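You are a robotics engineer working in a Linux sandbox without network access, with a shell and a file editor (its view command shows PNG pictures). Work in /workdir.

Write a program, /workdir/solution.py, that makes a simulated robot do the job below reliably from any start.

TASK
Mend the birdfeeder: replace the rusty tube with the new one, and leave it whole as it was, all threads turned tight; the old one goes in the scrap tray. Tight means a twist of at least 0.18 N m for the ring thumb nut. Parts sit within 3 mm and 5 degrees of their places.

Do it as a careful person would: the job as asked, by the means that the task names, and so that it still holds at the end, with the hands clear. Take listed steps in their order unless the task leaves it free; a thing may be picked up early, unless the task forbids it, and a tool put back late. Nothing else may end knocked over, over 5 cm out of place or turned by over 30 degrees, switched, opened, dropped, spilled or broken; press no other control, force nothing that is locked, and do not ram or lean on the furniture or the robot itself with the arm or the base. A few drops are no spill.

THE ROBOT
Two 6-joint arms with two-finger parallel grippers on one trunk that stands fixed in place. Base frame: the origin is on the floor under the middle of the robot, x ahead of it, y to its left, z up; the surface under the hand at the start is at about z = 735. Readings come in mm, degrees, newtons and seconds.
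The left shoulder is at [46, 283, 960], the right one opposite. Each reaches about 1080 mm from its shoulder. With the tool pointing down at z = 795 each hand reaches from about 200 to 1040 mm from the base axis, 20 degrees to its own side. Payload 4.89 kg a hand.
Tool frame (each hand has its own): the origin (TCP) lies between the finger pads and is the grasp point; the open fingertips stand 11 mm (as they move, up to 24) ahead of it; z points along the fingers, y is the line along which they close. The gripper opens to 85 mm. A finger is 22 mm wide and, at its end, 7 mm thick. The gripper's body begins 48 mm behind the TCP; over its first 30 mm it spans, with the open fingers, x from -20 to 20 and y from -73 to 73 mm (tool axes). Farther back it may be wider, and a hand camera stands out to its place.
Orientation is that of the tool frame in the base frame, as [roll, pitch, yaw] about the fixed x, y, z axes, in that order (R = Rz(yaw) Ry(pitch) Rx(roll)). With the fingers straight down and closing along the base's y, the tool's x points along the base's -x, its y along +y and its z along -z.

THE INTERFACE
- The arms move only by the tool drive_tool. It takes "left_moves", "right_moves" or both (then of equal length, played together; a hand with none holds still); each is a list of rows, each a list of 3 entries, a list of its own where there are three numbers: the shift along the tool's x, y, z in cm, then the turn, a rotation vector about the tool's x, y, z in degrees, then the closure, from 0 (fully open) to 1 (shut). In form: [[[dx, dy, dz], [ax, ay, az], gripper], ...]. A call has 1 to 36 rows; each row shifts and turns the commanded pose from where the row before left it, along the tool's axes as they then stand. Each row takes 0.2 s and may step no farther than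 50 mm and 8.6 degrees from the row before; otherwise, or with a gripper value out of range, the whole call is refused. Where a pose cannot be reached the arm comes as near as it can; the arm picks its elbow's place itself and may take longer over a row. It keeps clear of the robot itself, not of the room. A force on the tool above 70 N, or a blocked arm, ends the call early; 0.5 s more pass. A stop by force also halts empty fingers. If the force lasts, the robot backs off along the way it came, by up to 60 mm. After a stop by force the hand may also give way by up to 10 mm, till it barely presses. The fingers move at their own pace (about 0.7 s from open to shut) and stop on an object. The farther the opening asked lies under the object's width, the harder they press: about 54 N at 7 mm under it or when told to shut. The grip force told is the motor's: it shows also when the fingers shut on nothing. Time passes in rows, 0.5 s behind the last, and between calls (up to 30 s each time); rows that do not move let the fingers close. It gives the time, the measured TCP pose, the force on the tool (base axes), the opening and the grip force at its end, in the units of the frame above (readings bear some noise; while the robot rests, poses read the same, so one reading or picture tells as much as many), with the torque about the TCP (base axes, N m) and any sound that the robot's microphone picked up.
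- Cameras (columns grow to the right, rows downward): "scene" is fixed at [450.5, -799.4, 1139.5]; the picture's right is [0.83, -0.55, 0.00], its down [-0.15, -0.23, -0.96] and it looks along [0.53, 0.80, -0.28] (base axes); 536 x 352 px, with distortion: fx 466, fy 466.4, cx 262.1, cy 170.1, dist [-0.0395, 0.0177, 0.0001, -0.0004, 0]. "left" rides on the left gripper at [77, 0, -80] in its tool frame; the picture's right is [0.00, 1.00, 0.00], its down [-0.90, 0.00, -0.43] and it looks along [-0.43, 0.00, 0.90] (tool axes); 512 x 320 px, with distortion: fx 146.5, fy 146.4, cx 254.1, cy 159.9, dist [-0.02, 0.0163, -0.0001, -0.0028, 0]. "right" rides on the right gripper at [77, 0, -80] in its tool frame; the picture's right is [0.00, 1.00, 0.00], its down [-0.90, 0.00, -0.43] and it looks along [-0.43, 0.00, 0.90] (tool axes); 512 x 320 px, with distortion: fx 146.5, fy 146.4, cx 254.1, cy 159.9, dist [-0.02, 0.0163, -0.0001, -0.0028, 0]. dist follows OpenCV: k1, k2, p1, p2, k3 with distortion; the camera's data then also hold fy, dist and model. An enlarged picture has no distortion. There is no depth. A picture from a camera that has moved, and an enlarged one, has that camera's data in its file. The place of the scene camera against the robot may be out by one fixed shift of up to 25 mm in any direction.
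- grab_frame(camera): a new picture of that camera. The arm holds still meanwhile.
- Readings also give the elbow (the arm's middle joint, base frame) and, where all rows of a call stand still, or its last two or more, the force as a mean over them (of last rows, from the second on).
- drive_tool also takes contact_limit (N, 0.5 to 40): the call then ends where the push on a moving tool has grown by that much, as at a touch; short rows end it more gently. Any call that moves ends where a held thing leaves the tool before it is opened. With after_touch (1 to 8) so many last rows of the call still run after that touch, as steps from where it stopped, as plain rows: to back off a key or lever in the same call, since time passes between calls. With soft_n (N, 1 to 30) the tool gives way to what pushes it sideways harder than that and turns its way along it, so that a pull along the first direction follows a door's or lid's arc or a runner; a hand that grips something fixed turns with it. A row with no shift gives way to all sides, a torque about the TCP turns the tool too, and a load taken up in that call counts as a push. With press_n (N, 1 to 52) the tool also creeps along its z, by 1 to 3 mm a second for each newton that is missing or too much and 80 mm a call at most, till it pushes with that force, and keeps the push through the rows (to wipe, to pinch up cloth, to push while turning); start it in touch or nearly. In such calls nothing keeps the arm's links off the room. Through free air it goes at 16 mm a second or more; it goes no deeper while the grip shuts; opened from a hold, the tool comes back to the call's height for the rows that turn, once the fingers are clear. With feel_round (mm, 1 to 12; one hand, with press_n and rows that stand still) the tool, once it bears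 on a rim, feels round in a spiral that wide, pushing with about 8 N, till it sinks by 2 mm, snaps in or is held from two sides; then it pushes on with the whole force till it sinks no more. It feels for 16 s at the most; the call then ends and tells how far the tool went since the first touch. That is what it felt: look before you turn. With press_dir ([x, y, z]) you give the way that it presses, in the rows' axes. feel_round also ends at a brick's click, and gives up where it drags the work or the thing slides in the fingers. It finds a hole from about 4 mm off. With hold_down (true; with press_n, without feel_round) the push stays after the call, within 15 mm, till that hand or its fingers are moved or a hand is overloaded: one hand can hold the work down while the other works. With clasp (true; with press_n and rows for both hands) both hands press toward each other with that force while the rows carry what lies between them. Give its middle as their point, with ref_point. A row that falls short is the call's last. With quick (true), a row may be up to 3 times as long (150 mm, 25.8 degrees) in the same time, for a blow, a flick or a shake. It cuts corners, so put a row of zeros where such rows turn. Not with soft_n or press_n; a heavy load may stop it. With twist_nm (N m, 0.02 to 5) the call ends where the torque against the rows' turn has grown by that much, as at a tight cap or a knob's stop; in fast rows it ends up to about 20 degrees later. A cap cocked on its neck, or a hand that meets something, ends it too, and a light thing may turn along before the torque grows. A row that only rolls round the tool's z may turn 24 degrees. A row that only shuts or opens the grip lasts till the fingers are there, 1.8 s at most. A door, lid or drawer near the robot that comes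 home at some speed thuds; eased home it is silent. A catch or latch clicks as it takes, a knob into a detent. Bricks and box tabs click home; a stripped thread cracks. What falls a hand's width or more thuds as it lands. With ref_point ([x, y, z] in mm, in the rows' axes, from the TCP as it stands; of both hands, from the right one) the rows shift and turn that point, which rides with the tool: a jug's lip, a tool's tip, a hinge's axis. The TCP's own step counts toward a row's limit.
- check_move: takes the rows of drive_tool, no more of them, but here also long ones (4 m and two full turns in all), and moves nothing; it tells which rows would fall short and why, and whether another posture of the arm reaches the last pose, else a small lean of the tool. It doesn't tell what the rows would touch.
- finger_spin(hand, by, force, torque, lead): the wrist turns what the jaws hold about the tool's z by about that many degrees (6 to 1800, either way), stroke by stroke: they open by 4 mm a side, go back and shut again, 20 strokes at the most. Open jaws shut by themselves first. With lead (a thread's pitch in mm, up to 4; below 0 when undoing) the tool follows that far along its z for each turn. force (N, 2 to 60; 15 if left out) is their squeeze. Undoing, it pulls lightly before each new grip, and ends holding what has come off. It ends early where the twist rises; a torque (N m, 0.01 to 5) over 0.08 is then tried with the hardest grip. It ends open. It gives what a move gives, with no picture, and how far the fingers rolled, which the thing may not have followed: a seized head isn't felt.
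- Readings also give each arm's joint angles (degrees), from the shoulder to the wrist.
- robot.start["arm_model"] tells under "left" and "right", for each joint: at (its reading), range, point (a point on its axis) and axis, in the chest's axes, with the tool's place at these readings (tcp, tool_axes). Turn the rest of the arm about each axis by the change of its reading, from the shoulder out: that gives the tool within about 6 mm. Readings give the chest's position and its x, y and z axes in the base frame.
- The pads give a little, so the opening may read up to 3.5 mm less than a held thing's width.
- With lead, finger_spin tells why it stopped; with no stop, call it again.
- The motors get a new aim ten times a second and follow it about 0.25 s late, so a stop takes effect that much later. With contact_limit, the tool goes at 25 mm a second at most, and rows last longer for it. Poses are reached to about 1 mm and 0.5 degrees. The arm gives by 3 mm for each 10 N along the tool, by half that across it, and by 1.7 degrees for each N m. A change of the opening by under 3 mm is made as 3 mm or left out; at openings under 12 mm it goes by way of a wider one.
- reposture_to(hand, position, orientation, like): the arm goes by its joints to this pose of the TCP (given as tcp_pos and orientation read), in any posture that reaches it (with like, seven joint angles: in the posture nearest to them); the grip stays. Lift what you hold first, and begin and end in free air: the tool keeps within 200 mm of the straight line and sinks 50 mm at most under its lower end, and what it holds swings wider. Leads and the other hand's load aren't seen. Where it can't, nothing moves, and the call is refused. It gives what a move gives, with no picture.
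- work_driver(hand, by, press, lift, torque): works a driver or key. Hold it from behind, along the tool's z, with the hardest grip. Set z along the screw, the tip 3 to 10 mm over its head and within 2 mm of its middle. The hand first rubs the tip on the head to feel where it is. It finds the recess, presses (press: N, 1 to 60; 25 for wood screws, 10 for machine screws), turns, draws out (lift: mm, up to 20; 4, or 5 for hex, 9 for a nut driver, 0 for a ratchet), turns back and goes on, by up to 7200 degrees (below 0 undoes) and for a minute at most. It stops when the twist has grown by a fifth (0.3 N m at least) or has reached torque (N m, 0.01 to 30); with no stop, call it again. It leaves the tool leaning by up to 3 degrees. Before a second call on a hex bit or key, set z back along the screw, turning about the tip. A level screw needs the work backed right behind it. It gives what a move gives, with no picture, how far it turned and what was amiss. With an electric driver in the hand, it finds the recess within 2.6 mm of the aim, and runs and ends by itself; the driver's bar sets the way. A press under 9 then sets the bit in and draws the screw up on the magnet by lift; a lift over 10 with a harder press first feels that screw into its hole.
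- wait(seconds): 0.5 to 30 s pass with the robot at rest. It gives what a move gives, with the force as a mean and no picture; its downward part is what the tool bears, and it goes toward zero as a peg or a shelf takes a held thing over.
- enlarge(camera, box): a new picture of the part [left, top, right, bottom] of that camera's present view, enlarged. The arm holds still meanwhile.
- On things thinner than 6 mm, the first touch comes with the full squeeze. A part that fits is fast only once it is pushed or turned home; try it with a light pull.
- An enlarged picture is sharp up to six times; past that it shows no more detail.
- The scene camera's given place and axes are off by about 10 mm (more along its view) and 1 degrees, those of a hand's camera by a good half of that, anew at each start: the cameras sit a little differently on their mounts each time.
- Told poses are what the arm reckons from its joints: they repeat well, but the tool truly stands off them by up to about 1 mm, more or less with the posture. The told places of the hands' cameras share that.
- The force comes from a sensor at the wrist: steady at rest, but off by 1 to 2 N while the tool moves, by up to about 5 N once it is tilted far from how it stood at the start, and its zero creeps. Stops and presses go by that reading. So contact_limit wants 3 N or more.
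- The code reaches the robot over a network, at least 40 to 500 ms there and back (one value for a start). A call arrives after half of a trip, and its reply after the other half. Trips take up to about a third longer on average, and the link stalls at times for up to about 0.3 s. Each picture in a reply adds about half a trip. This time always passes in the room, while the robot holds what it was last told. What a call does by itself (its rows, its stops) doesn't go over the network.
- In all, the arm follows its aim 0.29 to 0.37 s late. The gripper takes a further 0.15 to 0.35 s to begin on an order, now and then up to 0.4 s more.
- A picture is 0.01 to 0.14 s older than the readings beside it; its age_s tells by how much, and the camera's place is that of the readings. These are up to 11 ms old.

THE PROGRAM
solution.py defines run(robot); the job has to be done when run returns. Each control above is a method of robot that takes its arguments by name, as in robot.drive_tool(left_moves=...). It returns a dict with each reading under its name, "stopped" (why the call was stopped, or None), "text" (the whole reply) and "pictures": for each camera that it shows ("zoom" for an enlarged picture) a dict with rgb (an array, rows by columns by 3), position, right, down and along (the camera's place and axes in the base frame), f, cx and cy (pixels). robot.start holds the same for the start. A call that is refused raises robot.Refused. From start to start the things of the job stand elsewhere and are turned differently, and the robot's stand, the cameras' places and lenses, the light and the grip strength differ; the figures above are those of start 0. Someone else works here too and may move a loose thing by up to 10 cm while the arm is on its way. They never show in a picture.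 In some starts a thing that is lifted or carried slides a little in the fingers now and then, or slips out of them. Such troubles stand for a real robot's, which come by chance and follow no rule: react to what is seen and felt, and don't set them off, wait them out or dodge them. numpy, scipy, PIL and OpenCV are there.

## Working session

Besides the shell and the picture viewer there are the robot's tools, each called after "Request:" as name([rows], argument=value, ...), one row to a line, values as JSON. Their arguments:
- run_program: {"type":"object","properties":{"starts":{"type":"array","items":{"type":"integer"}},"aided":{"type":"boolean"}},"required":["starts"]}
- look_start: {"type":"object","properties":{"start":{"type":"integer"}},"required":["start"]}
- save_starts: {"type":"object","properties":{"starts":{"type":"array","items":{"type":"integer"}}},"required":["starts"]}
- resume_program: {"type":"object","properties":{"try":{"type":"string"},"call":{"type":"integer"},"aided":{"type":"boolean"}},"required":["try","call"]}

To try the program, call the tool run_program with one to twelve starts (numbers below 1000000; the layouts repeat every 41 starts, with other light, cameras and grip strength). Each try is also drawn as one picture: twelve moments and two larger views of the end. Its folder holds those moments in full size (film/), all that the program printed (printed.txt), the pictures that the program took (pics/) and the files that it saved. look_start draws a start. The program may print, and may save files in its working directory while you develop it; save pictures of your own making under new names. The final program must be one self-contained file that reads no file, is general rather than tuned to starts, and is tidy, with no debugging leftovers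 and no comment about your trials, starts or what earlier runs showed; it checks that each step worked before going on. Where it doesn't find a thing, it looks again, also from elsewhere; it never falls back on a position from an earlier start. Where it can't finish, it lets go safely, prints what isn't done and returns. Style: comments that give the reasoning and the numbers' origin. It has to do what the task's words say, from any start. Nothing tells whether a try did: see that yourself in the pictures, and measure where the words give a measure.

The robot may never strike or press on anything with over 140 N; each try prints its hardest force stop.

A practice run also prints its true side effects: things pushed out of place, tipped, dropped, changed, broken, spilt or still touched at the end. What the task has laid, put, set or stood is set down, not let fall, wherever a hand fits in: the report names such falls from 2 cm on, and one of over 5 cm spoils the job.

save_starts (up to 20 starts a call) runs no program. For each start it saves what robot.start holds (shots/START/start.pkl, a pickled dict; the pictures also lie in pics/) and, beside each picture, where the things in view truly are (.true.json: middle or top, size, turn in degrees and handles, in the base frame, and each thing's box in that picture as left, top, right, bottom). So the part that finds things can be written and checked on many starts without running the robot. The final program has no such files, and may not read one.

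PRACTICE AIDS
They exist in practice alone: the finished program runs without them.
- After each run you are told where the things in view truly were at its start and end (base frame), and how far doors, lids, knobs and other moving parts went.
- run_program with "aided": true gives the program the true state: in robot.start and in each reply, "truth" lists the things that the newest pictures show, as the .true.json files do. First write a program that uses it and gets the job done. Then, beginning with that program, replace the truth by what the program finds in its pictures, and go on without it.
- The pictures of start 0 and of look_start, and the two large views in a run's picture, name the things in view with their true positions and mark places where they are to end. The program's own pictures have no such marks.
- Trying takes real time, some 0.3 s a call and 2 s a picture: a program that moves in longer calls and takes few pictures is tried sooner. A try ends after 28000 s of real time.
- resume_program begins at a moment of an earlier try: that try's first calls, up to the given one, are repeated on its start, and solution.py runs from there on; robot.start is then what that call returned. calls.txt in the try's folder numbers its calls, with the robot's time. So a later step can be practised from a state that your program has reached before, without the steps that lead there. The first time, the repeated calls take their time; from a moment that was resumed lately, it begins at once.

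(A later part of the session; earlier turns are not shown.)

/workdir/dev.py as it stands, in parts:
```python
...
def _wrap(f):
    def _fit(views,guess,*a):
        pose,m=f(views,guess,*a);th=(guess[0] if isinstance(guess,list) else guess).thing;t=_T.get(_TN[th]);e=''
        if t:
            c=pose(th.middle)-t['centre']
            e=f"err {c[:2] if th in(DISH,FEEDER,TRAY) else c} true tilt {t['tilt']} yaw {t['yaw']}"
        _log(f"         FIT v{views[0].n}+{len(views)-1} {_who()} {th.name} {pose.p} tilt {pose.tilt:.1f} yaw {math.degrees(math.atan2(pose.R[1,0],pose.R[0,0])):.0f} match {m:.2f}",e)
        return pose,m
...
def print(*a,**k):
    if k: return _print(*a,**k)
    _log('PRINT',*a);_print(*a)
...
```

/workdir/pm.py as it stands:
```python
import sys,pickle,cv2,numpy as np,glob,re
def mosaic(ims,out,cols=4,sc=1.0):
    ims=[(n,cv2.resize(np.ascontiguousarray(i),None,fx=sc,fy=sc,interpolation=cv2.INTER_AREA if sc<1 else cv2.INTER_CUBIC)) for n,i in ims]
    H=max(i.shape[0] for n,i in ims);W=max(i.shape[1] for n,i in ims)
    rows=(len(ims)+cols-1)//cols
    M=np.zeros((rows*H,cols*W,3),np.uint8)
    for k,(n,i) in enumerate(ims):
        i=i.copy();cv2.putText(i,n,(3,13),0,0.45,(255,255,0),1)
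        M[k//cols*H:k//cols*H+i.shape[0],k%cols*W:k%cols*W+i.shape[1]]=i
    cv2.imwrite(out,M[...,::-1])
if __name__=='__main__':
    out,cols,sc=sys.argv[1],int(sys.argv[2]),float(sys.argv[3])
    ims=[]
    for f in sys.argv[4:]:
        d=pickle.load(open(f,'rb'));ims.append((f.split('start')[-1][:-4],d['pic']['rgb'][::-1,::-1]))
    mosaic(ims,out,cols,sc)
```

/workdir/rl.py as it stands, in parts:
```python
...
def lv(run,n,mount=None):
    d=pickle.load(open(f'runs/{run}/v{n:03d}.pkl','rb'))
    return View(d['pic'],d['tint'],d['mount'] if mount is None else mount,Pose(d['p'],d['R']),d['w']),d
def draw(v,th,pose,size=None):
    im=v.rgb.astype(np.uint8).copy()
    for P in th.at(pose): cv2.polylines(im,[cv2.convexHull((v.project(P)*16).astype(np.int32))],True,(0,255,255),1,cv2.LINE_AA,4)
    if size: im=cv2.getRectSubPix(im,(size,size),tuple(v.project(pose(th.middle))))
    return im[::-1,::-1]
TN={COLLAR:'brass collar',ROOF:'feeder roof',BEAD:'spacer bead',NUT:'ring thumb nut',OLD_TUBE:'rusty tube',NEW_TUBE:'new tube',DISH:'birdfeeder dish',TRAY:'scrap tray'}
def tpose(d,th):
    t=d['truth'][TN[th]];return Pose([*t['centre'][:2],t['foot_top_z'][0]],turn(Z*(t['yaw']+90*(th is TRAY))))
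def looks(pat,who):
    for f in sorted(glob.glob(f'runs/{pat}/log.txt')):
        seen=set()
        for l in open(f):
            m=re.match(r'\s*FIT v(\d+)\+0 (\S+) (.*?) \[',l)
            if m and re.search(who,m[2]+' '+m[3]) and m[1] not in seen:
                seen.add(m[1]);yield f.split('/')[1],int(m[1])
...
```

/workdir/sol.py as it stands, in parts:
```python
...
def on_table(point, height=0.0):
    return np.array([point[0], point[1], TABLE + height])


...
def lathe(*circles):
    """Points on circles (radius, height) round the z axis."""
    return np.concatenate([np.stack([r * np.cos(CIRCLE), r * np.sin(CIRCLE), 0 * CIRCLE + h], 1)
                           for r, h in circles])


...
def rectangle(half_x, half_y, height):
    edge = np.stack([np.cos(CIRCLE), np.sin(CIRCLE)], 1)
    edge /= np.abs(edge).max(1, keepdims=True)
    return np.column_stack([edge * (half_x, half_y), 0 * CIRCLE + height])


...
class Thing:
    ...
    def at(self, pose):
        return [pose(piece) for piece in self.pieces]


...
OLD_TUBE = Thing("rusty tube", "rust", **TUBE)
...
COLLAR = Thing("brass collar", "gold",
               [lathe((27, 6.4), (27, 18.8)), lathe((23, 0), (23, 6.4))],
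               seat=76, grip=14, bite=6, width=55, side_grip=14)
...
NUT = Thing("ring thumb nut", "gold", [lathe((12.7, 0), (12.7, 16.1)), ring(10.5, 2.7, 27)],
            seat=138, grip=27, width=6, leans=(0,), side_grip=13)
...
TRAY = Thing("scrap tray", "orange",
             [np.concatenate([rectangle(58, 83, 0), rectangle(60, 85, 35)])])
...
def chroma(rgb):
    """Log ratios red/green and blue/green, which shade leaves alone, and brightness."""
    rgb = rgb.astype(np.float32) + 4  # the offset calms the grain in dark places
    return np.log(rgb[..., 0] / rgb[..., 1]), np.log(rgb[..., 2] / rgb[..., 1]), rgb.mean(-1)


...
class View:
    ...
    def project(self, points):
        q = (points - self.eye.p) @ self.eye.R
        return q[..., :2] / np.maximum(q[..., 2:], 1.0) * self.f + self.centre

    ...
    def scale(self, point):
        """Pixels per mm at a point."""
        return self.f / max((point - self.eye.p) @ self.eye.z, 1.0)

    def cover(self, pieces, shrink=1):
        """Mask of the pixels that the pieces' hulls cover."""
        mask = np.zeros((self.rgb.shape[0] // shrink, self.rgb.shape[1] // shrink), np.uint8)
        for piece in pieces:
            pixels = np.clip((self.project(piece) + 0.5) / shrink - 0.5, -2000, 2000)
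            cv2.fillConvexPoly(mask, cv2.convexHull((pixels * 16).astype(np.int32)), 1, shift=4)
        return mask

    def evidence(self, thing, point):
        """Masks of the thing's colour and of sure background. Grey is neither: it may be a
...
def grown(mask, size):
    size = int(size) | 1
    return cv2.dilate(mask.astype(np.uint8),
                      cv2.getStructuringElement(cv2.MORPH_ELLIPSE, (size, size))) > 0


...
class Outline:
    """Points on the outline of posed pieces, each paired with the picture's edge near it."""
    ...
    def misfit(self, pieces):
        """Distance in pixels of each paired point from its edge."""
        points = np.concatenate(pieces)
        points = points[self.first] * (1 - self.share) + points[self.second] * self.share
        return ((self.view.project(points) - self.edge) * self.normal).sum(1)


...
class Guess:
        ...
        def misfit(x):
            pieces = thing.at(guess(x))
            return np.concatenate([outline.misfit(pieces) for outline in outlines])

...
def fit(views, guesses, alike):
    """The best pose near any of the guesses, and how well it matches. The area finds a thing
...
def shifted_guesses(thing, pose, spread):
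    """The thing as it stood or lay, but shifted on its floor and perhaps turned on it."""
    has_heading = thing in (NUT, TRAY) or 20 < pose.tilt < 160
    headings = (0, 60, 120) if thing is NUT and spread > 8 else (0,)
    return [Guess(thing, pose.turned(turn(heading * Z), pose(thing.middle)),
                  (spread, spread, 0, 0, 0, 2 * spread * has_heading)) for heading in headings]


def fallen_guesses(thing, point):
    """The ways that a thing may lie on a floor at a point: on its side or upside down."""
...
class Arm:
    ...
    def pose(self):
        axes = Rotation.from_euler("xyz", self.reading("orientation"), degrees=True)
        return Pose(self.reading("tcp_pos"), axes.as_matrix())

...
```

View /workdir/v/a.png

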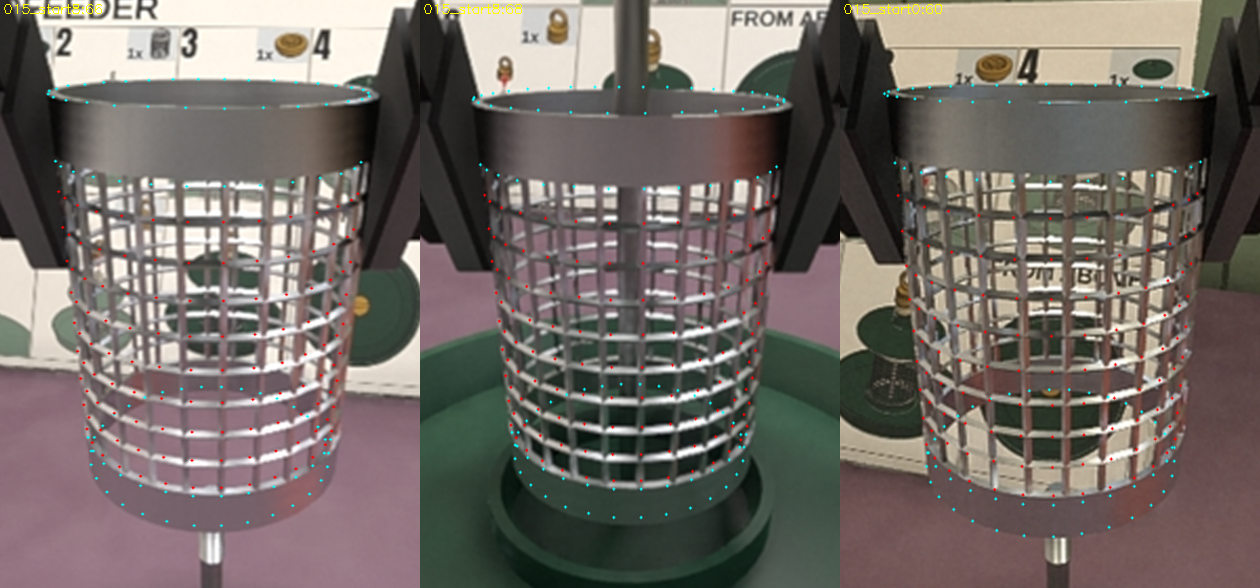

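```bash
cd /workdir; cat >> rl.py <<'E'
PAL=dict(table=(120,60,140),green=(0,160,0),gold=(255,200,0),cream=(255,255,255),rust=(130,50,0),orange=(255,90,0),silver=(90,200,255))
def masks(v,th=None,pose=None):
    im=np.zeros(v.rgb.shape,np.uint8)
    for k in ('table','silver','cream','green','orange','rust','gold'): im[v.masks[k]]=PAL[k]
    if th:
        own,back=v.evidence(th,pose.p)
        im[own&~v.masks[th.colour]]//=2;im[own&~v.masks[th.colour]]+=np.array([0,90,0],np.uint8)
        for P in th.at(pose): cv2.polylines(im,[cv2.convexHull((v.project(P)*16).astype(np.int32))],True,(255,0,0),1,cv2.LINE_AA,4)
    return im[::-1,::-1]
E
grep "FIT.*nut" runs/015_start5/log.txt | sed -E 's/ +/ /g; s/true tilt/tt/; s/ring thumb //' | cut -c1-130 | grep -v regrip | sed -n '/v9[0-9]\|v10[0-9]\|v11[0-9]/p' | head -14
cat > t.py <<'E'
from rl import *
ims=[]
for run,n,th in (('015_start31',51,COLLAR),('015_start31',75,COLLAR),('015_start1',50,COLLAR),('015_start17',102,OLD_TUBE),('015_start11',54,COLLAR),('015_start12',None,OLD_TUBE)):
    n=n or list(looks(run,'still_scr'))[0][1]
    v,d=lv(run,n);tp=tpose(d,th);p,m=fit([v],shifted_guesses(th,tp,6),TRAY.at(tpose(d,TRAY)) if th is OLD_TUBE else [])
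    ims+= [(f'{run}:{n} {m:.2f}',draw(v,th,p)[20:300,100:420]),('',masks(v,th,p)[20:300,100:420])]
mosaic(ims,'v/a.png',4,1)
E
python t.py
```

```text
 FIT v109+0 see<take nut [723.9 90.3 746.7] tilt 90.7 yaw 95 match 0.98 err [-0.1 -0.1 -1.5] tt 90 yaw 94.0
 FIT v110+0 see<take nut [725. 90.3 746.7] tilt 90.7 yaw 95 match 0.69 err [ 0.9 -0.2 -1.5] tt 90 yaw 94.0
 FIT v111+0 see<take nut [725.4 90. 746.7] tilt 90.7 yaw 95 match 0.52 err [ 1.3 -0.5 -1.5] tt 90 yaw 94.0
 FIT v113+3 examine<find<recover nut [565.7 59. 735. ] tilt 0.0 yaw 8 match 0.17 err [ 6.7 8. 10.1] tt 112 yaw 163.0
 FIT v113+3 examine<find<recover nut [569.5 69.3 747.7] tilt 90.0 yaw -31 match 0.34 err [0.1 1.1 2.7] tt 112 yaw 163.0
 FIT v113+3 examine<find<recover nut [566.8 68. 751.9] tilt 111.1 yaw -17 match 0.91 err [ 0.4 -0.2 -0.4] tt 112 yaw 163.0
 FIT v117+0 see<take nut [565.8 67.9 751.9] tilt 111.1 yaw -16 match 0.97 err [-0.5 -0.4 -0.4] tt 112 yaw 163.0
 FIT v118+0 see<take nut [566.7 68.5 751.9] tilt 111.1 yaw -18 match 0.77 err [ 0. 0.4 -0.4] tt 112 yaw 163.0
 FIT v119+0 see<take nut [566.3 67.9 751.9] tilt 111.1 yaw -18 match 0.59 err [-0.4 -0.2 -0.4] tt 112 yaw 163.0
```

View /workdir/v/a.png

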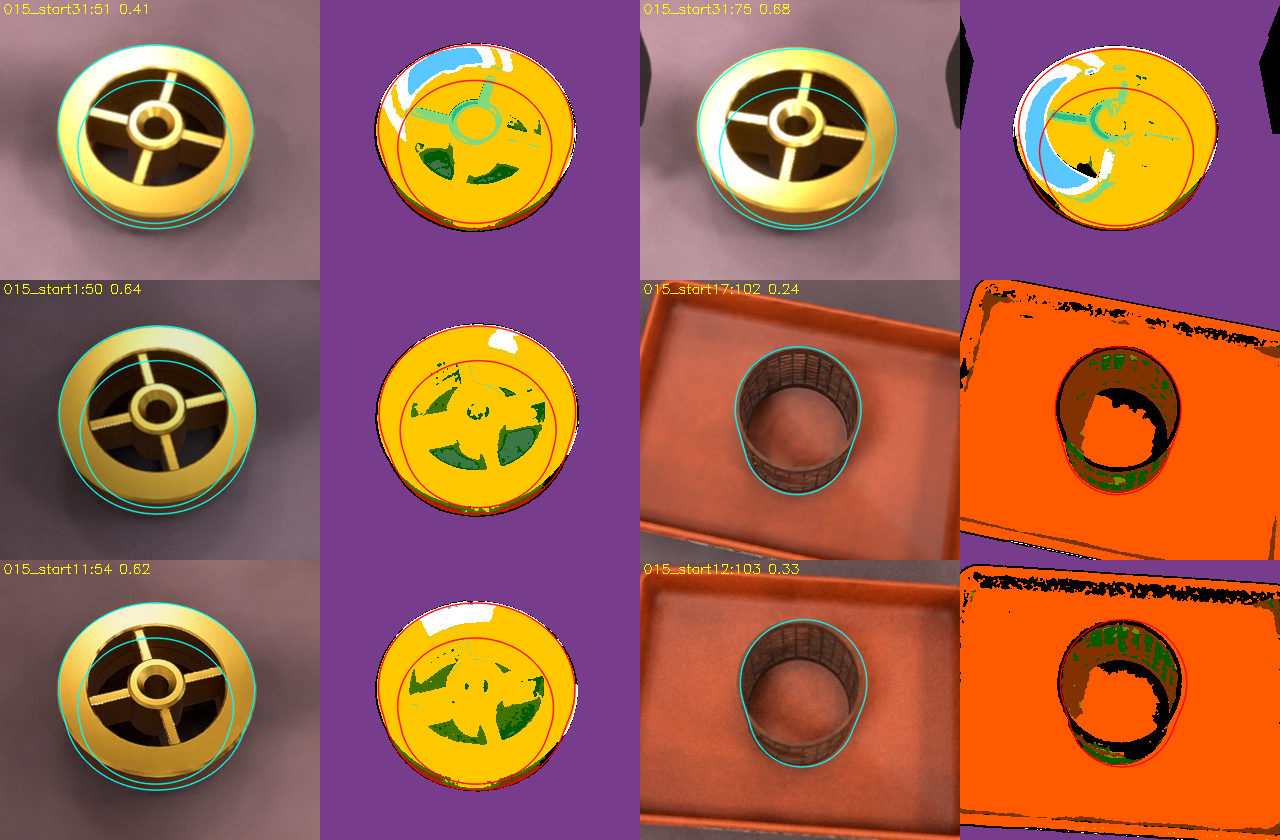

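```bash
cd /workdir; cat > t.py <<'E'
from rl import *
np.set_printoptions(precision=2)
def stats(v,d,m):
    r,b,l=chroma(cv2.GaussianBlur(v.rgb,(0,0),0.8));t=d['tint']
    m=m&v.clear
    return ' '.join(str(np.percentile(c[m],(5,50,95))) for c in(r-t[0],b-t[1],l/t[2]))
for run,n in list(looks('015_*','^see<.*rusty'))[::2]:
    v,d=lv(run,n);tp=tpose(d,OLD_TUBE);p,m=fit([v],shifted_guesses(OLD_TUBE,tp,3),[])
    band=np.zeros(v.clear.shape,np.uint8)
    for h in (64,66,68,70,72):
        q=v.project(tp(lathe((26.3,h)))).astype(int);cv2.polylines(band,[q],True,1,1)
    tr=(v.cover([tpose(d,TRAY)(rectangle(52,77,4))])>0)&~grown(v.cover(OLD_TUBE.at(tp)),15)
    print(run[4:],d['who'][4:9],'band',stats(v,d,band>0),'| tray',stats(v,d,tr))
E
python t.py
```

```text
start0 set_d band [0.22 0.34 0.41] [-0.46 -0.37 -0.26] [0.35 0.42 0.69] | tray [-0.15  0.56  0.73] [-0.89 -0.53 -0.14] [0.59 0.86 1.12]
start1 set_d band [0.21 0.34 0.47] [-0.46 -0.37 -0.17] [0.36 0.45 0.74] | tray [-0.16  0.54  0.72] [-0.8  -0.46 -0.14] [0.68 0.96 1.36]
start10 set_d band [0.04 0.33 0.39] [-0.44 -0.35 -0.07] [0.37 0.45 1.1 ] | tray [-0.16  0.54  0.7 ] [-0.79 -0.49 -0.11] [0.6  0.92 1.19]
start11 set_d band [0.24 0.35 0.45] [-0.47 -0.37 -0.25] [0.41 0.47 0.77] | tray [-0.12  0.6   0.71] [-0.75 -0.53 -0.12] [0.73 0.94 1.29]
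start12 set_d band [0.24 0.35 0.43] [-0.5  -0.4  -0.27] [0.47 0.56 0.87] | tray [-0.17  0.62  0.71] [-0.77 -0.56 -0.13] [0.87 1.11 1.66]
start17 set_d band [0.23 0.37 0.47] [-0.49 -0.4  -0.2 ] [0.44 0.5  0.8 ] | tray [-0.16  0.59  0.72] [-0.78 -0.51 -0.14] [0.75 1.05 1.45]
start25 set_d band [0.2  0.34 0.42] [-0.47 -0.38 -0.19] [0.4  0.48 0.71] | tray [-0.17  0.56  0.72] [-0.84 -0.49 -0.13] [0.64 0.97 1.27]
start3 set_d band [0.24 0.37 0.45] [-0.5  -0.4  -0.28] [0.39 0.45 0.66] | tray [-0.16  0.6   0.71] [-0.78 -0.54 -0.14] [0.71 0.95 1.29]
start31 set_d band [0.07 0.34 0.4 ] [-0.42 -0.35 -0.08] [0.34 0.43 0.94] | tray [-0.15  0.54  0.71] [-0.74 -0.48 -0.13] [0.6  0.87 1.09]
start37 set_d band [0.02 0.37 0.51] [-0.51 -0.4  -0.04] [0.36 0.46 1.13] | tray [-0.15  0.56  0.73] [-0.82 -0.48 -0.15] [0.62 0.96 1.26]
start5 still band [0.22 0.3  0.37] [-0.4  -0.36 -0.3 ] [0.46 0.68 0.95] | tray [0.39 0.47 0.54] [-0.47 -0.39 -0.31] [0.82 1.01 1.15]
start8 still band [0.21 0.29 0.37] [-0.4  -0.35 -0.3 ] [0.45 0.7  0.95] | tray [0.4  0.47 0.53] [-0.44 -0.38 -0.29] [0.82 1.02 1.17]
```

```bash
cd /workdir; cat > t.py <<'E'
from rl import *
ims=[]
for run,n,th in (('015_start31',51,COLLAR),('015_start1',50,COLLAR),('015_start5',111,NUT)):
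    v,d=lv(run,n);tp=tpose(d,th)
    if th is NUT:
        p,m=fit([v],fallen_guesses(NUT,on_table(d['truth'][TN[th]]['centre'])),[])
    else: p,m=fit([v],shifted_guesses(th,tp,6),[])
    own,back=v.evidence(th,p.p);o=Outline(v,th.at(p),own,back,3);r=o.misfit(th.at(p))
    print(run,m,o.samples,o.visible,len(r),np.percentile(r,(5,25,50,75,95)),v.scale(p.p))
    im=cv2.resize(v.rgb.astype(np.uint8),None,fx=2,fy=2,interpolation=cv2.INTER_CUBIC)
    for P in th.at(p): cv2.polylines(im,[cv2.convexHull(((v.project(P)*2+.5)*16).astype(np.int32))],True,(0,255,255),1,cv2.LINE_AA,4)
    for e,x in zip(o.edge,r): cv2.circle(im,tuple(np.rint(e*2+.5).astype(int)),2,(0,255,0) if abs(x)<1.5 else (255,0,0),-1)
    ims.append((run,cv2.getRectSubPix(im,(430,430),tuple(v.project(p(th.middle))*2))[::-1,::-1]))
mosaic(ims,'v/a.png',3,1)
E
python t.py
```

```text
015_start31 0.41333333333333333 90 73 65 [-2.9 -2.2  0.1  0.9  4.3] 3.226772577292279
015_start1 0.6375 90 80 79 [-2.3 -0.   0.3  0.5  3.8] 3.2711953117822232
015_start5 0.5571428571428572 106 69 47 [-2.1 -0.7 -0.   0.7  1.5] 3.865982196796015
```

View /workdir/v/a.png

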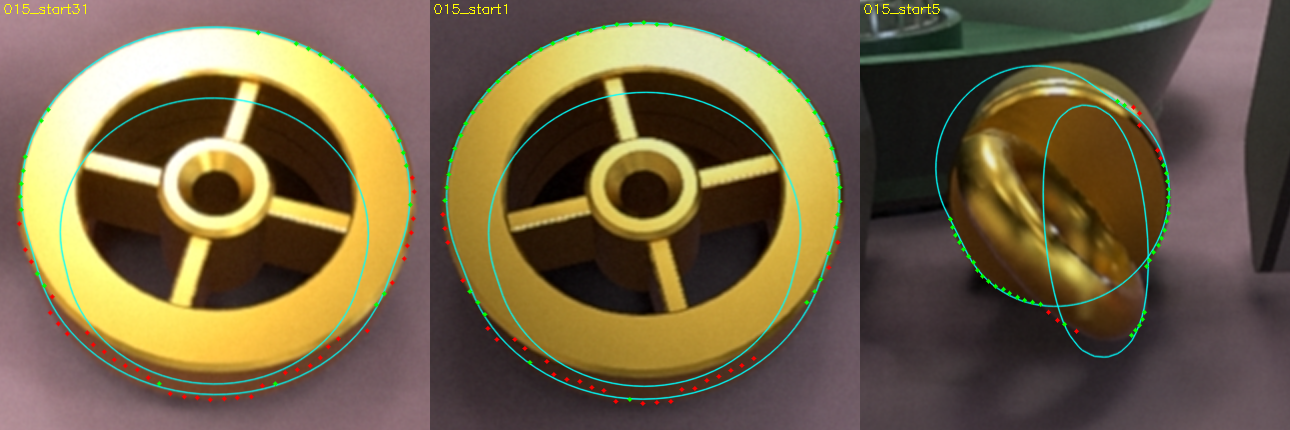

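```bash
cd /workdir; ls; wc -l src/*.py; cat src/a_head.py
```

```text
aided1.py
aided2.py
ba.py
build.sh
cal.pkl
cs.py
dev.py
ds.py
ed.py
lg.sh
lib0.py
lib1.py
mos.py
pics
pm.py
rl.py
runs
sh.py
shots
shp.py
sm.py
sol.py
solution.py
src
src_v1
start0
t.py
tab.py
tv.py
v
vis0.py
  203 src/a_head.py
  333 src/b_vision.py
  204 src/c_arm.py
  753 src/d_job.py
 1493 total
"""Mend the birdfeeder: swap its rusty tube for the new one.

The feeder is a stack on a threaded rod that stands in a dish: tube, brass collar, roof,
spacer bead, ring thumb nut. The program takes the stack off from the top, sets the parts
down on free table, stands the old tube in the scrap tray, and builds the stack up again
round the new tube. Every place comes from the hand cameras: the outline of a part's known
shape is fitted to the picture. Units are mm, degrees, newtons and newton metres.
"""
import contextlib
import math
from dataclasses import dataclass

import cv2
import numpy as np
from scipy.ndimage import binary_fill_holes
from scipy.optimize import least_squares, minimize
from scipy.spatial.transform import Rotation

TABLE = 735.0  # height of the work surface, from the robot's description
X, Y, Z = np.eye(3)


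class Trouble(Exception):
    """The job cannot go on."""


class Setback(Trouble):
    """A move went wrong: the part has to be looked for and taken anew."""


# --------------------------------------------------------------------------- geometry

def norm(v):
    return float(np.linalg.norm(v))


def unit(v):
    return v / np.linalg.norm(v, axis=-1, keepdims=True)


def turn(vector):
    """Rotation matrix of a rotation vector in degrees."""
    return Rotation.from_rotvec(vector, degrees=True).as_matrix()


def turn_of(matrix):
    return Rotation.from_matrix(matrix).as_rotvec(degrees=True)


def angle(a, b):
    return math.degrees(math.atan2(norm(np.cross(a, b)), a @ b))


def aligning(a, b):
    """The smallest rotation that takes direction a to direction b."""
    axis = np.cross(a, b)
    return turn(angle(a, b) * (unit(axis) if norm(axis) > 1e-9 else X))


def on_table(point, height=0.0):
    return np.array([point[0], point[1], TABLE + height])


class Pose:
    """A place p and axes R. A part's origin is the middle of its foot, its z its axis."""

    def __init__(self, p, R=np.eye(3)):
        self.p, self.R = np.array(p, float), R

    def __matmul__(self, other):
        return Pose(self(other.p), self.R @ other.R)

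    def __call__(self, points):
        return points @ self.R.T + self.p

    def inverse(self):
        return Pose(-self.R.T @ self.p, self.R.T)

    def shifted(self, by):
        return Pose(self.p + by, self.R)

    def turned(self, rotation, pivot):
        return Pose(pivot + rotation @ (self.p - pivot), rotation @ self.R)

    @property
    def z(self):
        return self.R[:, 2]

    @property
    def tilt(self):
        return angle(self.z, Z)


# --------------------------------------------------------------------------- the things

CIRCLE = np.linspace(0, 2 * np.pi, 96, endpoint=False)


def lathe(*circles):
    """Points on circles (radius, height) round the z axis."""
    return np.concatenate([np.stack([r * np.cos(CIRCLE), r * np.sin(CIRCLE), 0 * CIRCLE + h], 1)
                           for r, h in circles])


def ring(radius, wire, height):
    """Points on a ring that stands in the xz plane."""
    a, b = np.meshgrid(CIRCLE[::2], CIRCLE[::6])
    r = radius + wire * np.cos(b)
    points = np.stack([r * np.cos(a), wire * np.sin(b), height + r * np.sin(a)], -1)
    return points.reshape(-1, 3)


def rectangle(half_x, half_y, height):
    edge = np.stack([np.cos(CIRCLE), np.sin(CIRCLE)], 1)
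    edge /= np.abs(edge).max(1, keepdims=True)
    return np.column_stack([edge * (half_x, half_y), 0 * CIRCLE + height])


@dataclass(eq=False)
class Thing:
    name: str
    colour: str
    pieces: list            # point sets; their convex hulls together give the outline
    seat: float = 0.0       # height of its foot over the table in the whole feeder
    grip: float = 0.0       # height on its axis at which the pads take it ...
    bite: float = 8.0       # ... this far behind the fingertips
    width: float = 0.0      # its width there
    leans: tuple = (0, 8)   # angles between tool and axis at which it can go on the rod
    side_grip: float = 0.0  # grip height when it has to be stood up first; 0: no such grip
    reversible: bool = False
    mesh: bool = False

    def __post_init__(self):
        self.points = np.concatenate(self.pieces)
        self.radius = np.linalg.norm(self.pieces[0][:, :2], axis=1).max()
        self.height = self.points[:, 2].max()
        self.middle = Z * self.height / 2
        self.size = np.linalg.norm(self.points - self.middle, axis=1).max()

    def at(self, pose):
        return [pose(piece) for piece in self.pieces]


# Sizes are the parts' own, measured from their outlines in calibrated close-ups.
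ROD_TOP = 147.5
PITCH = 2.0             # of the rod's thread
THREAD = 8.0            # length of thread that the tight nut covers
HOOPS = np.arange(9, 58, 6.0)   # heights of a tube's wire hoops
TUBE_WALL = lathe(*[(27, h) for h in range(0, 73, 8)])
# The rod would meet the palm if a tube were taken from straight above, hence its lean.
TUBE = dict(pieces=[TUBE_WALL], seat=11, grip=57, bite=12, width=54, leans=(35, 40),
            side_grip=50, reversible=True, mesh=True)
OLD_TUBE = Thing("rusty tube", "rust", **TUBE)
NEW_TUBE = Thing("new tube", "silver", **TUBE)
# Collar, roof and bead are taken as deep as can be: the fingertips end 1 to 2 mm over the
# tube's rim, the roof's slope and the roof's knob.
COLLAR = Thing("brass collar", "gold",
               [lathe((27, 6.4), (27, 18.8)), lathe((23, 0), (23, 6.4))],
               seat=76, grip=14, bite=6, width=55, side_grip=14)
ROOF = Thing("roof", "green",
             [lathe((55.1, 0), (55.1, 1.7), (33, 8), (12, 14)), lathe((12, 14), (12, 29))],
             seat=95, grip=23.5, width=24)
BEAD = Thing("spacer bead", "cream", [lathe((9.2, 0), (11.1, 1.9), (11.1, 11.9), (9.1, 14))],
             seat=124, grip=10, width=22, side_grip=11, reversible=True)
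# The nut is held by the flat of its ring, where it cannot spin in the fingers.
NUT = Thing("ring thumb nut", "gold", [lathe((12.7, 0), (12.7, 16.1)), ring(10.5, 2.7, 27)],
            seat=138, grip=27, width=6, leans=(0,), side_grip=13)
WHOLE = [NEW_TUBE, COLLAR, ROOF, BEAD, NUT]

DISH = Thing("dish", "green", [lathe((68, 0), (81.1, 25))])
FEEDER = Thing("feeder", "green", DISH.pieces + [ROOF.pieces[0] + Z * ROOF.seat])
TRAY = Thing("scrap tray", "orange",
             [np.concatenate([rectangle(58, 83, 0), rectangle(60, 85, 35)])])
DISH_FLOOR, TRAY_FLOOR = 8.0, 4.0
# Floor, socket ring, rim and rod of the dish, as things to keep the hand off.
DISH_SURFACE = np.concatenate(
    [lathe((30, 17), (42, 9), (54, 8), (66, 7), (73, 16), (77, 25), (81, 25))[::2],
     lathe(*[(3, h) for h in np.linspace(15, ROD_TOP, 24)])[::16]])


def fingertip(opening):
    """How far the fingertips stand ahead of the TCP. They swing on 57 mm links, which gives
    the stated 11 mm when open and 24 mm when shut."""
    return math.sqrt(57 ** 2 - (opening / 2 - 6.3) ** 2) - 33


def hand_boxes(shut, opening):
    """Boxes (low corner, high corner) round the +y half of the hand, in tool axes, while the
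    fingers move between two openings. The first is the fingertip."""
    inner, outer, tip = shut / 2, opening / 2, fingertip(shut)
    return np.array([[(-11.5, inner, tip - 8), (11.5, outer + 8, tip)],
                     [(-13, inner, tip - 28), (13, outer + 20, tip - 8)],
                     [(-19, inner, -48), (19, outer + 31, tip - 28)],
                     [(-20, 0, -78), (20, 73, -48)],       # palm and knuckles
                     [(-60, 0, -242), (45, 45, -78)],      # body, up to the wrist
                     [(45, 0, -125), (100, 16, -73)]])     # camera


def hand_corners(shut, opening):
    """The eight corners of each box, for both halves of the hand."""
    boxes = hand_boxes(shut, opening)
    half = np.stack([boxes[:, pick, (0, 1, 2)] for pick in np.ndindex(2, 2, 2)], 1)
    return np.concatenate([half, half * (1, -1, 1)])
```

```bash
cd /workdir; cat src/b_vision.py
```

```text
# --------------------------------------------------------------------------- pictures

def chroma(rgb):
    """Log ratios red/green and blue/green, which shade leaves alone, and brightness."""
    rgb = rgb.astype(np.float32) + 4  # the offset calms the grain in dark places
    return np.log(rgb[..., 0] / rgb[..., 1]), np.log(rgb[..., 2] / rgb[..., 1]), rgb.mean(-1)


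def table_tint(rgb):
    """The mauve table as one camera sees it; all colours are judged against it."""
    red, blue, light = chroma(rgb)
    mauve = (red > 0.1) & (red < 0.45) & (blue > -0.1) & (blue < 0.25) & (light > 50)
    if mauve.mean() < 0.05:
        raise Trouble("the table is not in view")
    return [float(np.median(channel[mauve])) for channel in (red, blue, light)]


def camera_pose(picture):
    return Pose(picture["position"], np.stack([picture[k] for k in ("right", "down", "along")], 1))


class View:
    """One enlarged (so undistorted) hand-camera picture, sorted into colours."""

    def __init__(self, picture, tint, mount, tool, opening):
        self.rgb = picture["rgb"].astype(np.float32)
        self.told = camera_pose(picture)
        self.f, self.centre = picture["f"], np.array([picture["cx"], picture["cy"]])
        self.remount(mount)
        red, blue, light = chroma(cv2.GaussianBlur(self.rgb, (0, 0), 0.8))
        red, blue, light = red - tint[0], blue - tint[1], light / tint[2]
        self.red, self.light = red, light
        # Typical (red, blue) against the table: green paint (-0.55, -0.3), brass (0.05, -1.1),
        # bead (-0.15, -0.25), rust and tray (0.5, -0.5), steel and fingers (-0.22, -0.05).
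        # The limits lie between these; a glint on brass is paler but very bright.
        reddish = (red > 0.15) & (blue < -0.08) & (blue > -0.4 - red)
        grey = (red < -0.09) & (red > -0.36) & (blue > -0.16)
        self.masks = {
            "table": (abs(red) < 0.08) & (abs(blue) < 0.1),
            "green": (red < -0.33) & (blue > -0.55),
            "gold": (red > -0.4) & (red < 0.5) & ((blue < -0.55) | (blue < -0.3) & (light > 1.6)),
            "cream": (abs(red + 0.13) < 0.17) & (abs(blue + 0.35) < 0.2) & (light > 0.7),
            "rust": reddish & (light < 0.62),
            "orange": reddish & (red > 0.35) & (light >= 0.55),
            "silver": grey & (light > 0.75),
        }
        # The pads take on the colour of what is near them, so the fingers are cut out.
        corners = hand_corners(opening, opening)
        self.clear = self.cover([tool(box) for box in corners[[0, 1, 2, 3, 6, 7, 8, 9]]]) == 0
        for mask in self.masks.values():
            mask &= self.clear

    def remount(self, mount):
        """Correct the told camera pose by a shift and a turn in the camera's own axes."""
        self.eye = self.told @ Pose(mount[:3], turn(mount[3:]))

    def project(self, points):
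        q = (points - self.eye.p) @ self.eye.R
        return q[..., :2] / np.maximum(q[..., 2:], 1.0) * self.f + self.centre

    def ray(self, pixel):
        return unit(self.eye.R @ np.append((pixel - self.centre) / self.f, 1))

    def scale(self, point):
        """Pixels per mm at a point."""
        return self.f / max((point - self.eye.p) @ self.eye.z, 1.0)

    def cover(self, pieces, shrink=1):
        """Mask of the pixels that the pieces' hulls cover."""
        mask = np.zeros((self.rgb.shape[0] // shrink, self.rgb.shape[1] // shrink), np.uint8)
        for piece in pieces:
            pixels = np.clip((self.project(piece) + 0.5) / shrink - 0.5, -2000, 2000)
            cv2.fillConvexPoly(mask, cv2.convexHull((pixels * 16).astype(np.int32)), 1, shift=4)
        return mask

    def evidence(self, thing, point):
        """Masks of the thing's colour and of sure background. Grey is neither: it may be a
        finger in front. Gaps in a mesh, between spokes or in the ring count as the thing."""
        own = self.masks[thing.colour]
        if thing.colour == "gold":  # brass in shade mirrors the table and looks like rust
            own = own | self.masks["rust"] & grown(own, 7)
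        gap = 9 * self.scale(point) if thing.mesh else 3
        own = binary_fill_holes(~grown(~grown(own, gap), gap)) & self.clear
        back = np.any([mask for colour, mask in self.masks.items() if colour != "silver"], 0)
        return own, back & ~own


def grown(mask, size):
    size = int(size) | 1
    return cv2.dilate(mask.astype(np.uint8),
                      cv2.getStructuringElement(cv2.MORPH_ELLIPSE, (size, size))) > 0


def sample(image, pixels, outside=0):
    pixels = pixels.astype(np.float32)
    return cv2.remap(image.astype(np.float32), pixels[..., 0], pixels[..., 1], cv2.INTER_LINEAR,
                     borderMode=cv2.BORDER_CONSTANT, borderValue=outside)


class Outline:
    """Points on the outline of posed pieces, each paired with the picture's edge near it."""

    def __init__(self, view, pieces, own, back, span):
        self.view = view
        points = np.concatenate(pieces)
        pixels = view.project(points)
        rows, start = [], 0
        for i, piece in enumerate(pieces):
            first, second, share, normal = self.spread(pixels[start:start + len(piece)])
            first, second, start = first + start, second + start, start + len(piece)
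            at = pixels[first] * (1 - share) + pixels[second] * share
            bare = sample(view.cover(pieces[:i] + pieces[i + 1:]), (at + normal)[None])[0] < 0.5
            rows.append([column[bare] for column in (first, second, share, normal, at)])
        first, second, share, normal, at = (np.concatenate(column) for column in zip(*rows))
        offset, found, visible = self.edges(at, normal, own, back, span)
        self.samples, self.visible = len(at), int(visible.sum())
        self.first, self.second, self.share = first[found], second[found], share[found]
        self.normal, self.edge = normal[found], (at + offset[:, None] * normal)[found]

    @staticmethod
    def spread(pixels, count=90):
        """Evenly spaced places on the hull, each between two points, and outward normals."""
        first = cv2.convexHull(pixels.astype(np.float32), returnPoints=False)[:, 0]
        second = np.roll(first, -1)
        side = pixels[second] - pixels[first]
        length = np.linalg.norm(side, axis=1) + 1e-9
        end = np.cumsum(length)
        way = (np.arange(count) + 0.5) * end[-1] / count
        i = np.searchsorted(end, way)
        normal = np.stack([side[i, 1], -side[i, 0]], 1) / length[i, None]
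        normal *= np.sign(((pixels[first[i]] - pixels.mean(0)) * normal).sum())
        return first[i], second[i], (1 - (end[i] - way) / length[i])[:, None], normal

    def edges(self, at, normal, own, back, span):
        """Along each normal find where the thing's colour gives way to background, then the
        steepest change of colour close by, to a fraction of a pixel."""
        steps = np.arange(-span - 5, span + 5.01, 0.5)
        line = at[:, None] + steps[None, :, None] * normal[:, None]
        own, back, rgb = sample(own, line), sample(back, line), sample(self.view.rgb, line)
        each, inner = np.arange(len(at)), steps[10:-10]

        def mean(values, low, high):
            return np.mean([values[:, 10 + k:len(steps) - 10 + k]
                            for k in range(low, high + 1)], 0)

        step = np.minimum(mean(own, -8, -3), mean(back, 3, 8))
        best = np.argmax(step - 0.1 * abs(inner) / span
                         + 0.3 * (mean(own, -4, 0) - mean(own, 0, 4)), 1)
        found = step[each, best] > 0.7
        # A square root evens out bright and shaded faces, so a highlight does not pull.
        near = np.sqrt(rgb[each[:, None], best[:, None] + 10 + np.arange(-6, 7)])
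        slope = np.linalg.norm(near[:, 2:] - near[:, :-2], axis=-1)
        peak = np.argmax(slope[:, 1:-1] * np.exp(-(np.arange(-4, 5) / 5) ** 2), 1) + 1
        before, top, after = (slope[each, peak + k] for k in (-1, 0, 1))
        fine = np.clip((before - after) / np.minimum(2 * (before - 2 * top + after), -1e-6), -1, 1)
        known = own + back
        middle = len(inner) // 2
        visible = (mean(known, -8, -3)[:, middle] > 0.7) & (mean(known, 3, 8)[:, middle] > 0.7)
        return inner[best] + 0.5 * (peak - 5 + fine), found, visible | found

    def misfit(self, pieces):
        """Distance in pixels of each paired point from its edge."""
        points = np.concatenate(pieces)
        points = points[self.first] * (1 - self.share) + points[self.second] * self.share
        return ((self.view.project(points) - self.edge) * self.normal).sum(1)


# --------------------------------------------------------------------------- fitting poses

class Guess:
    """A rough pose and how far it may be out: three shifts and three turns (about the thing's
    middle) along the given axes. A spread of 0 holds that freedom fixed."""

    def __init__(self, thing, pose, spread, axes=np.eye(3)):
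        self.thing, self.pose, self.axes = thing, pose, axes
        self.spread = np.diag(np.array(spread, float))[np.nonzero(spread)]
        self.count = len(self.spread)

    def __call__(self, x):
        move = x @ self.spread
        pose = self.pose.turned(turn(self.axes @ move[3:]), self.pose(self.thing.middle))
        return pose.shifted(self.axes @ move[:3])


def descend(cost, start, size):
    simplex = np.vstack([start, start + size * np.eye(len(start))])
    return minimize(cost, start, method="Nelder-Mead", options=dict(
        initial_simplex=simplex, xatol=0.02, fatol=np.inf, maxfev=50 * len(start)))


def fit_area(views, guesses, alike):
    """Of the guesses, the one (and its setting) whose shape best covers the thing's colour.
    Pixels that known pieces of a like colour account for are worth next to nothing."""
    thing = guesses[0].thing
    worth = []
    for view in views:
        own, back = view.evidence(thing, guesses[0].pose.p)
        gain = own * (1 - 0.97 * grown(view.cover(alike), 7)) - back
        worth.append(cv2.resize(gain, (own.shape[1] // 2, own.shape[0] // 2),
                                interpolation=cv2.INTER_AREA))
    sparse = [piece[::3] for piece in thing.pieces]

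    def cost_of(guess):
        def cost(x):
            pose = guess(x)
            pieces = [pose(piece) for piece in sparse]
            return x @ x - sum(cv2.sumElems(w * view.cover(pieces, 2))[0]
                               for view, w in zip(views, worth))
        return cost

    tries = [(descend(cost_of(guess), np.zeros(guess.count), 1), guess) for guess in guesses]
    tries.sort(key=lambda entry: entry[0].fun)
    tries = [(descend(cost_of(guess), found.x, 0.3), guess) for found, guess in tries[:3]]
    found, guess = min(tries, key=lambda entry: entry[0].fun)
    return guess, found.x


def fit_edges(views, guess, x):
    """Refine a setting on the picture's edges. Returns the pose and the share of the visible
    outline that lies on an edge."""
    thing = guess.thing
    masks = [view.evidence(thing, guess.pose.p) for view in views]
    for span in (10, 5, 3):
        outlines = [Outline(view, thing.at(guess(x)), *mask, span)
                    for view, mask in zip(views, masks)]

        def misfit(x):
            pieces = thing.at(guess(x))
            return np.concatenate([outline.misfit(pieces) for outline in outlines])

        x = least_squares(lambda x: np.append(misfit(x), x), x, loss="soft_l1", f_scale=0.7).x
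    # 1.5 px is the blur of a picture; close up, a chamfer's 0.4 mm is more than that.
    close = max(1.5, 0.4 * views[0].scale(guess(x).p))
    visible = max(sum(outline.visible for outline in outlines),
                  0.3 * sum(outline.samples for outline in outlines))
    return guess(x), (abs(misfit(x)) < close).sum() / visible


def fit_hoops(views, guess, x, scatter):
    """Fit the new tube. Its bands mirror their surroundings, so its outline is unsure, but
    hoops and rim shine against the places 3 mm (half a mesh) over and under them. Returns
    the pose and how clearly the hoops show, on a scale like that of fit_edges."""
    hoops = lathe(*[(26.3, h) for h in HOOPS], (26.2, 72), (26.2, 72))[::3]
    points = np.concatenate([hoops, hoops + 3 * Z, hoops - 3 * Z])
    images = [np.where(view.clear, cv2.GaussianBlur(np.log(view.light), (0, 0),
                                                    0.4 * view.scale(guess.pose.p)), np.nan)
              for view in views]
    # The far side counts half, being seen through the near one.
    eyes = [guess(x).inverse()(view.eye.p) for view in views]
    weights = [1 + (hoops[:, :2] @ eye[:2] > 0) for eye in eyes]

    def score(settings):
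        world = np.array([guess(setting)(points) for setting in settings])
        total = 0
        for view, image, weight in zip(views, images, weights):
            on, over, under = np.split(sample(image, view.project(world), np.nan), 3, 1)
            line = np.nan_to_num(np.tanh((on - (over + under) / 2) / 0.2))
            total = total + line @ weight / weight.sum()
        return 2 * total / len(views)

    # The hoops repeat, so there are many near misses: scatter first, then climb from the best.
    starts = x + np.random.default_rng(0).normal(0, scatter, (400 * guess.count, guess.count))
    scores = np.concatenate([score(batch) for batch in np.split(starts, guess.count)])
    found = min((descend(lambda s: 0.004 * s @ s - score([s])[0], starts[i], 0.1)
                 for i in np.argsort(-scores)[:6]), key=lambda result: result.fun)
    return guess(found.x), score([found.x])[0]


def fit(views, guesses, alike):
    """The best pose near any of the guesses, and how well it matches. The area finds a thing
    from farther off; straight from the first guess, neighbours do not mislead."""
    guess, x = fit_area(views, guesses, alike)
    first, start = guesses[0], np.zeros(guesses[0].count)
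    if guess.thing is NEW_TUBE:
        fits = fit_hoops(views, guess, x, 0.3), fit_hoops(views, first, start, 0.8)
    else:
        fits = fit_edges(views, guess, x), fit_edges(views, first, start)
    return max(fits, key=lambda found: found[1])


def better(simple, other):
    """Of two fits, the simple one unless the other matches clearly better."""
    return other if other[1] > simple[1] + 0.05 else simple


# The table as a grid of 4 mm cells, wider than either arm can reach.
CELL = 4.0
GRID = np.stack(np.meshgrid(np.arange(250, 1200, CELL), np.arange(-750, 800, CELL), [TABLE],
                            indexing="ij"), -1)[:, :, 0]


def sightings(view, thing, alike, ground):
    """Places where the thing may be, best first: a patch of its colour with ground (table, or
    the given mask) on two opposite sides. That rules out the pictures on the leaflet."""
    pixels = view.project(GRID + thing.middle)
    own = sample(view.masks[thing.colour] & ~grown(view.cover(alike), 5), pixels)
    patch = int(1.4 * thing.radius / CELL) | 1
    own = cv2.blur(own, (patch, patch))
    floor = cv2.blur(sample(view.masks["table"] | ground, pixels), (3, 3))
    flanked = 0
    for direction in CIRCLE[:48:6]:
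        shift = np.rint((thing.size + 10) / CELL * np.array([math.cos(direction),
                                                             math.sin(direction)])).astype(int)
        flanked = np.maximum(flanked, np.minimum(np.roll(floor, shift, (0, 1)),
                                                 np.roll(floor, -shift, (0, 1))))
    score, places = own * flanked, []
    while score.max() > 0.2 and len(places) < 3:
        places.append(GRID[np.unravel_index(score.argmax(), score.shape)])
        score[np.linalg.norm(GRID - places[-1], axis=-1) < 2 * thing.size + 10] = 0
    return places


def shifted_guesses(thing, pose, spread):
    """The thing as it stood or lay, but shifted on its floor and perhaps turned on it."""
    has_heading = thing in (NUT, TRAY) or 20 < pose.tilt < 160
    headings = (0, 60, 120) if thing is NUT and spread > 8 else (0,)
    return [Guess(thing, pose.turned(turn(heading * Z), pose(thing.middle)),
                  (spread, spread, 0, 0, 0, 2 * spread * has_heading)) for heading in headings]


def fallen_guesses(thing, point):
    """The ways that a thing may lie on a floor at a point: on its side or upside down."""
    ways = [] if thing.reversible else [turn(180 * X)]
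    if thing is not ROOF:
        ways += [turn(heading * Z) @ turn(90 * X)
                 for heading in range(0, 180 if thing.reversible else 360, 45)]
    if thing is NUT:  # it cannot stand on its ring, but the ring may lie flat or on edge
        ways = ways[1:] + [way @ turn(90 * Z) for way in ways[1:]]
    poses = [Pose(point - way @ thing.middle, way) for way in ways]
    return [shifted_guesses(thing, pose.shifted(Z * (point[2] - pose(thing.points)[:, 2].min())),
                            8)[0] for pose in poses]
```

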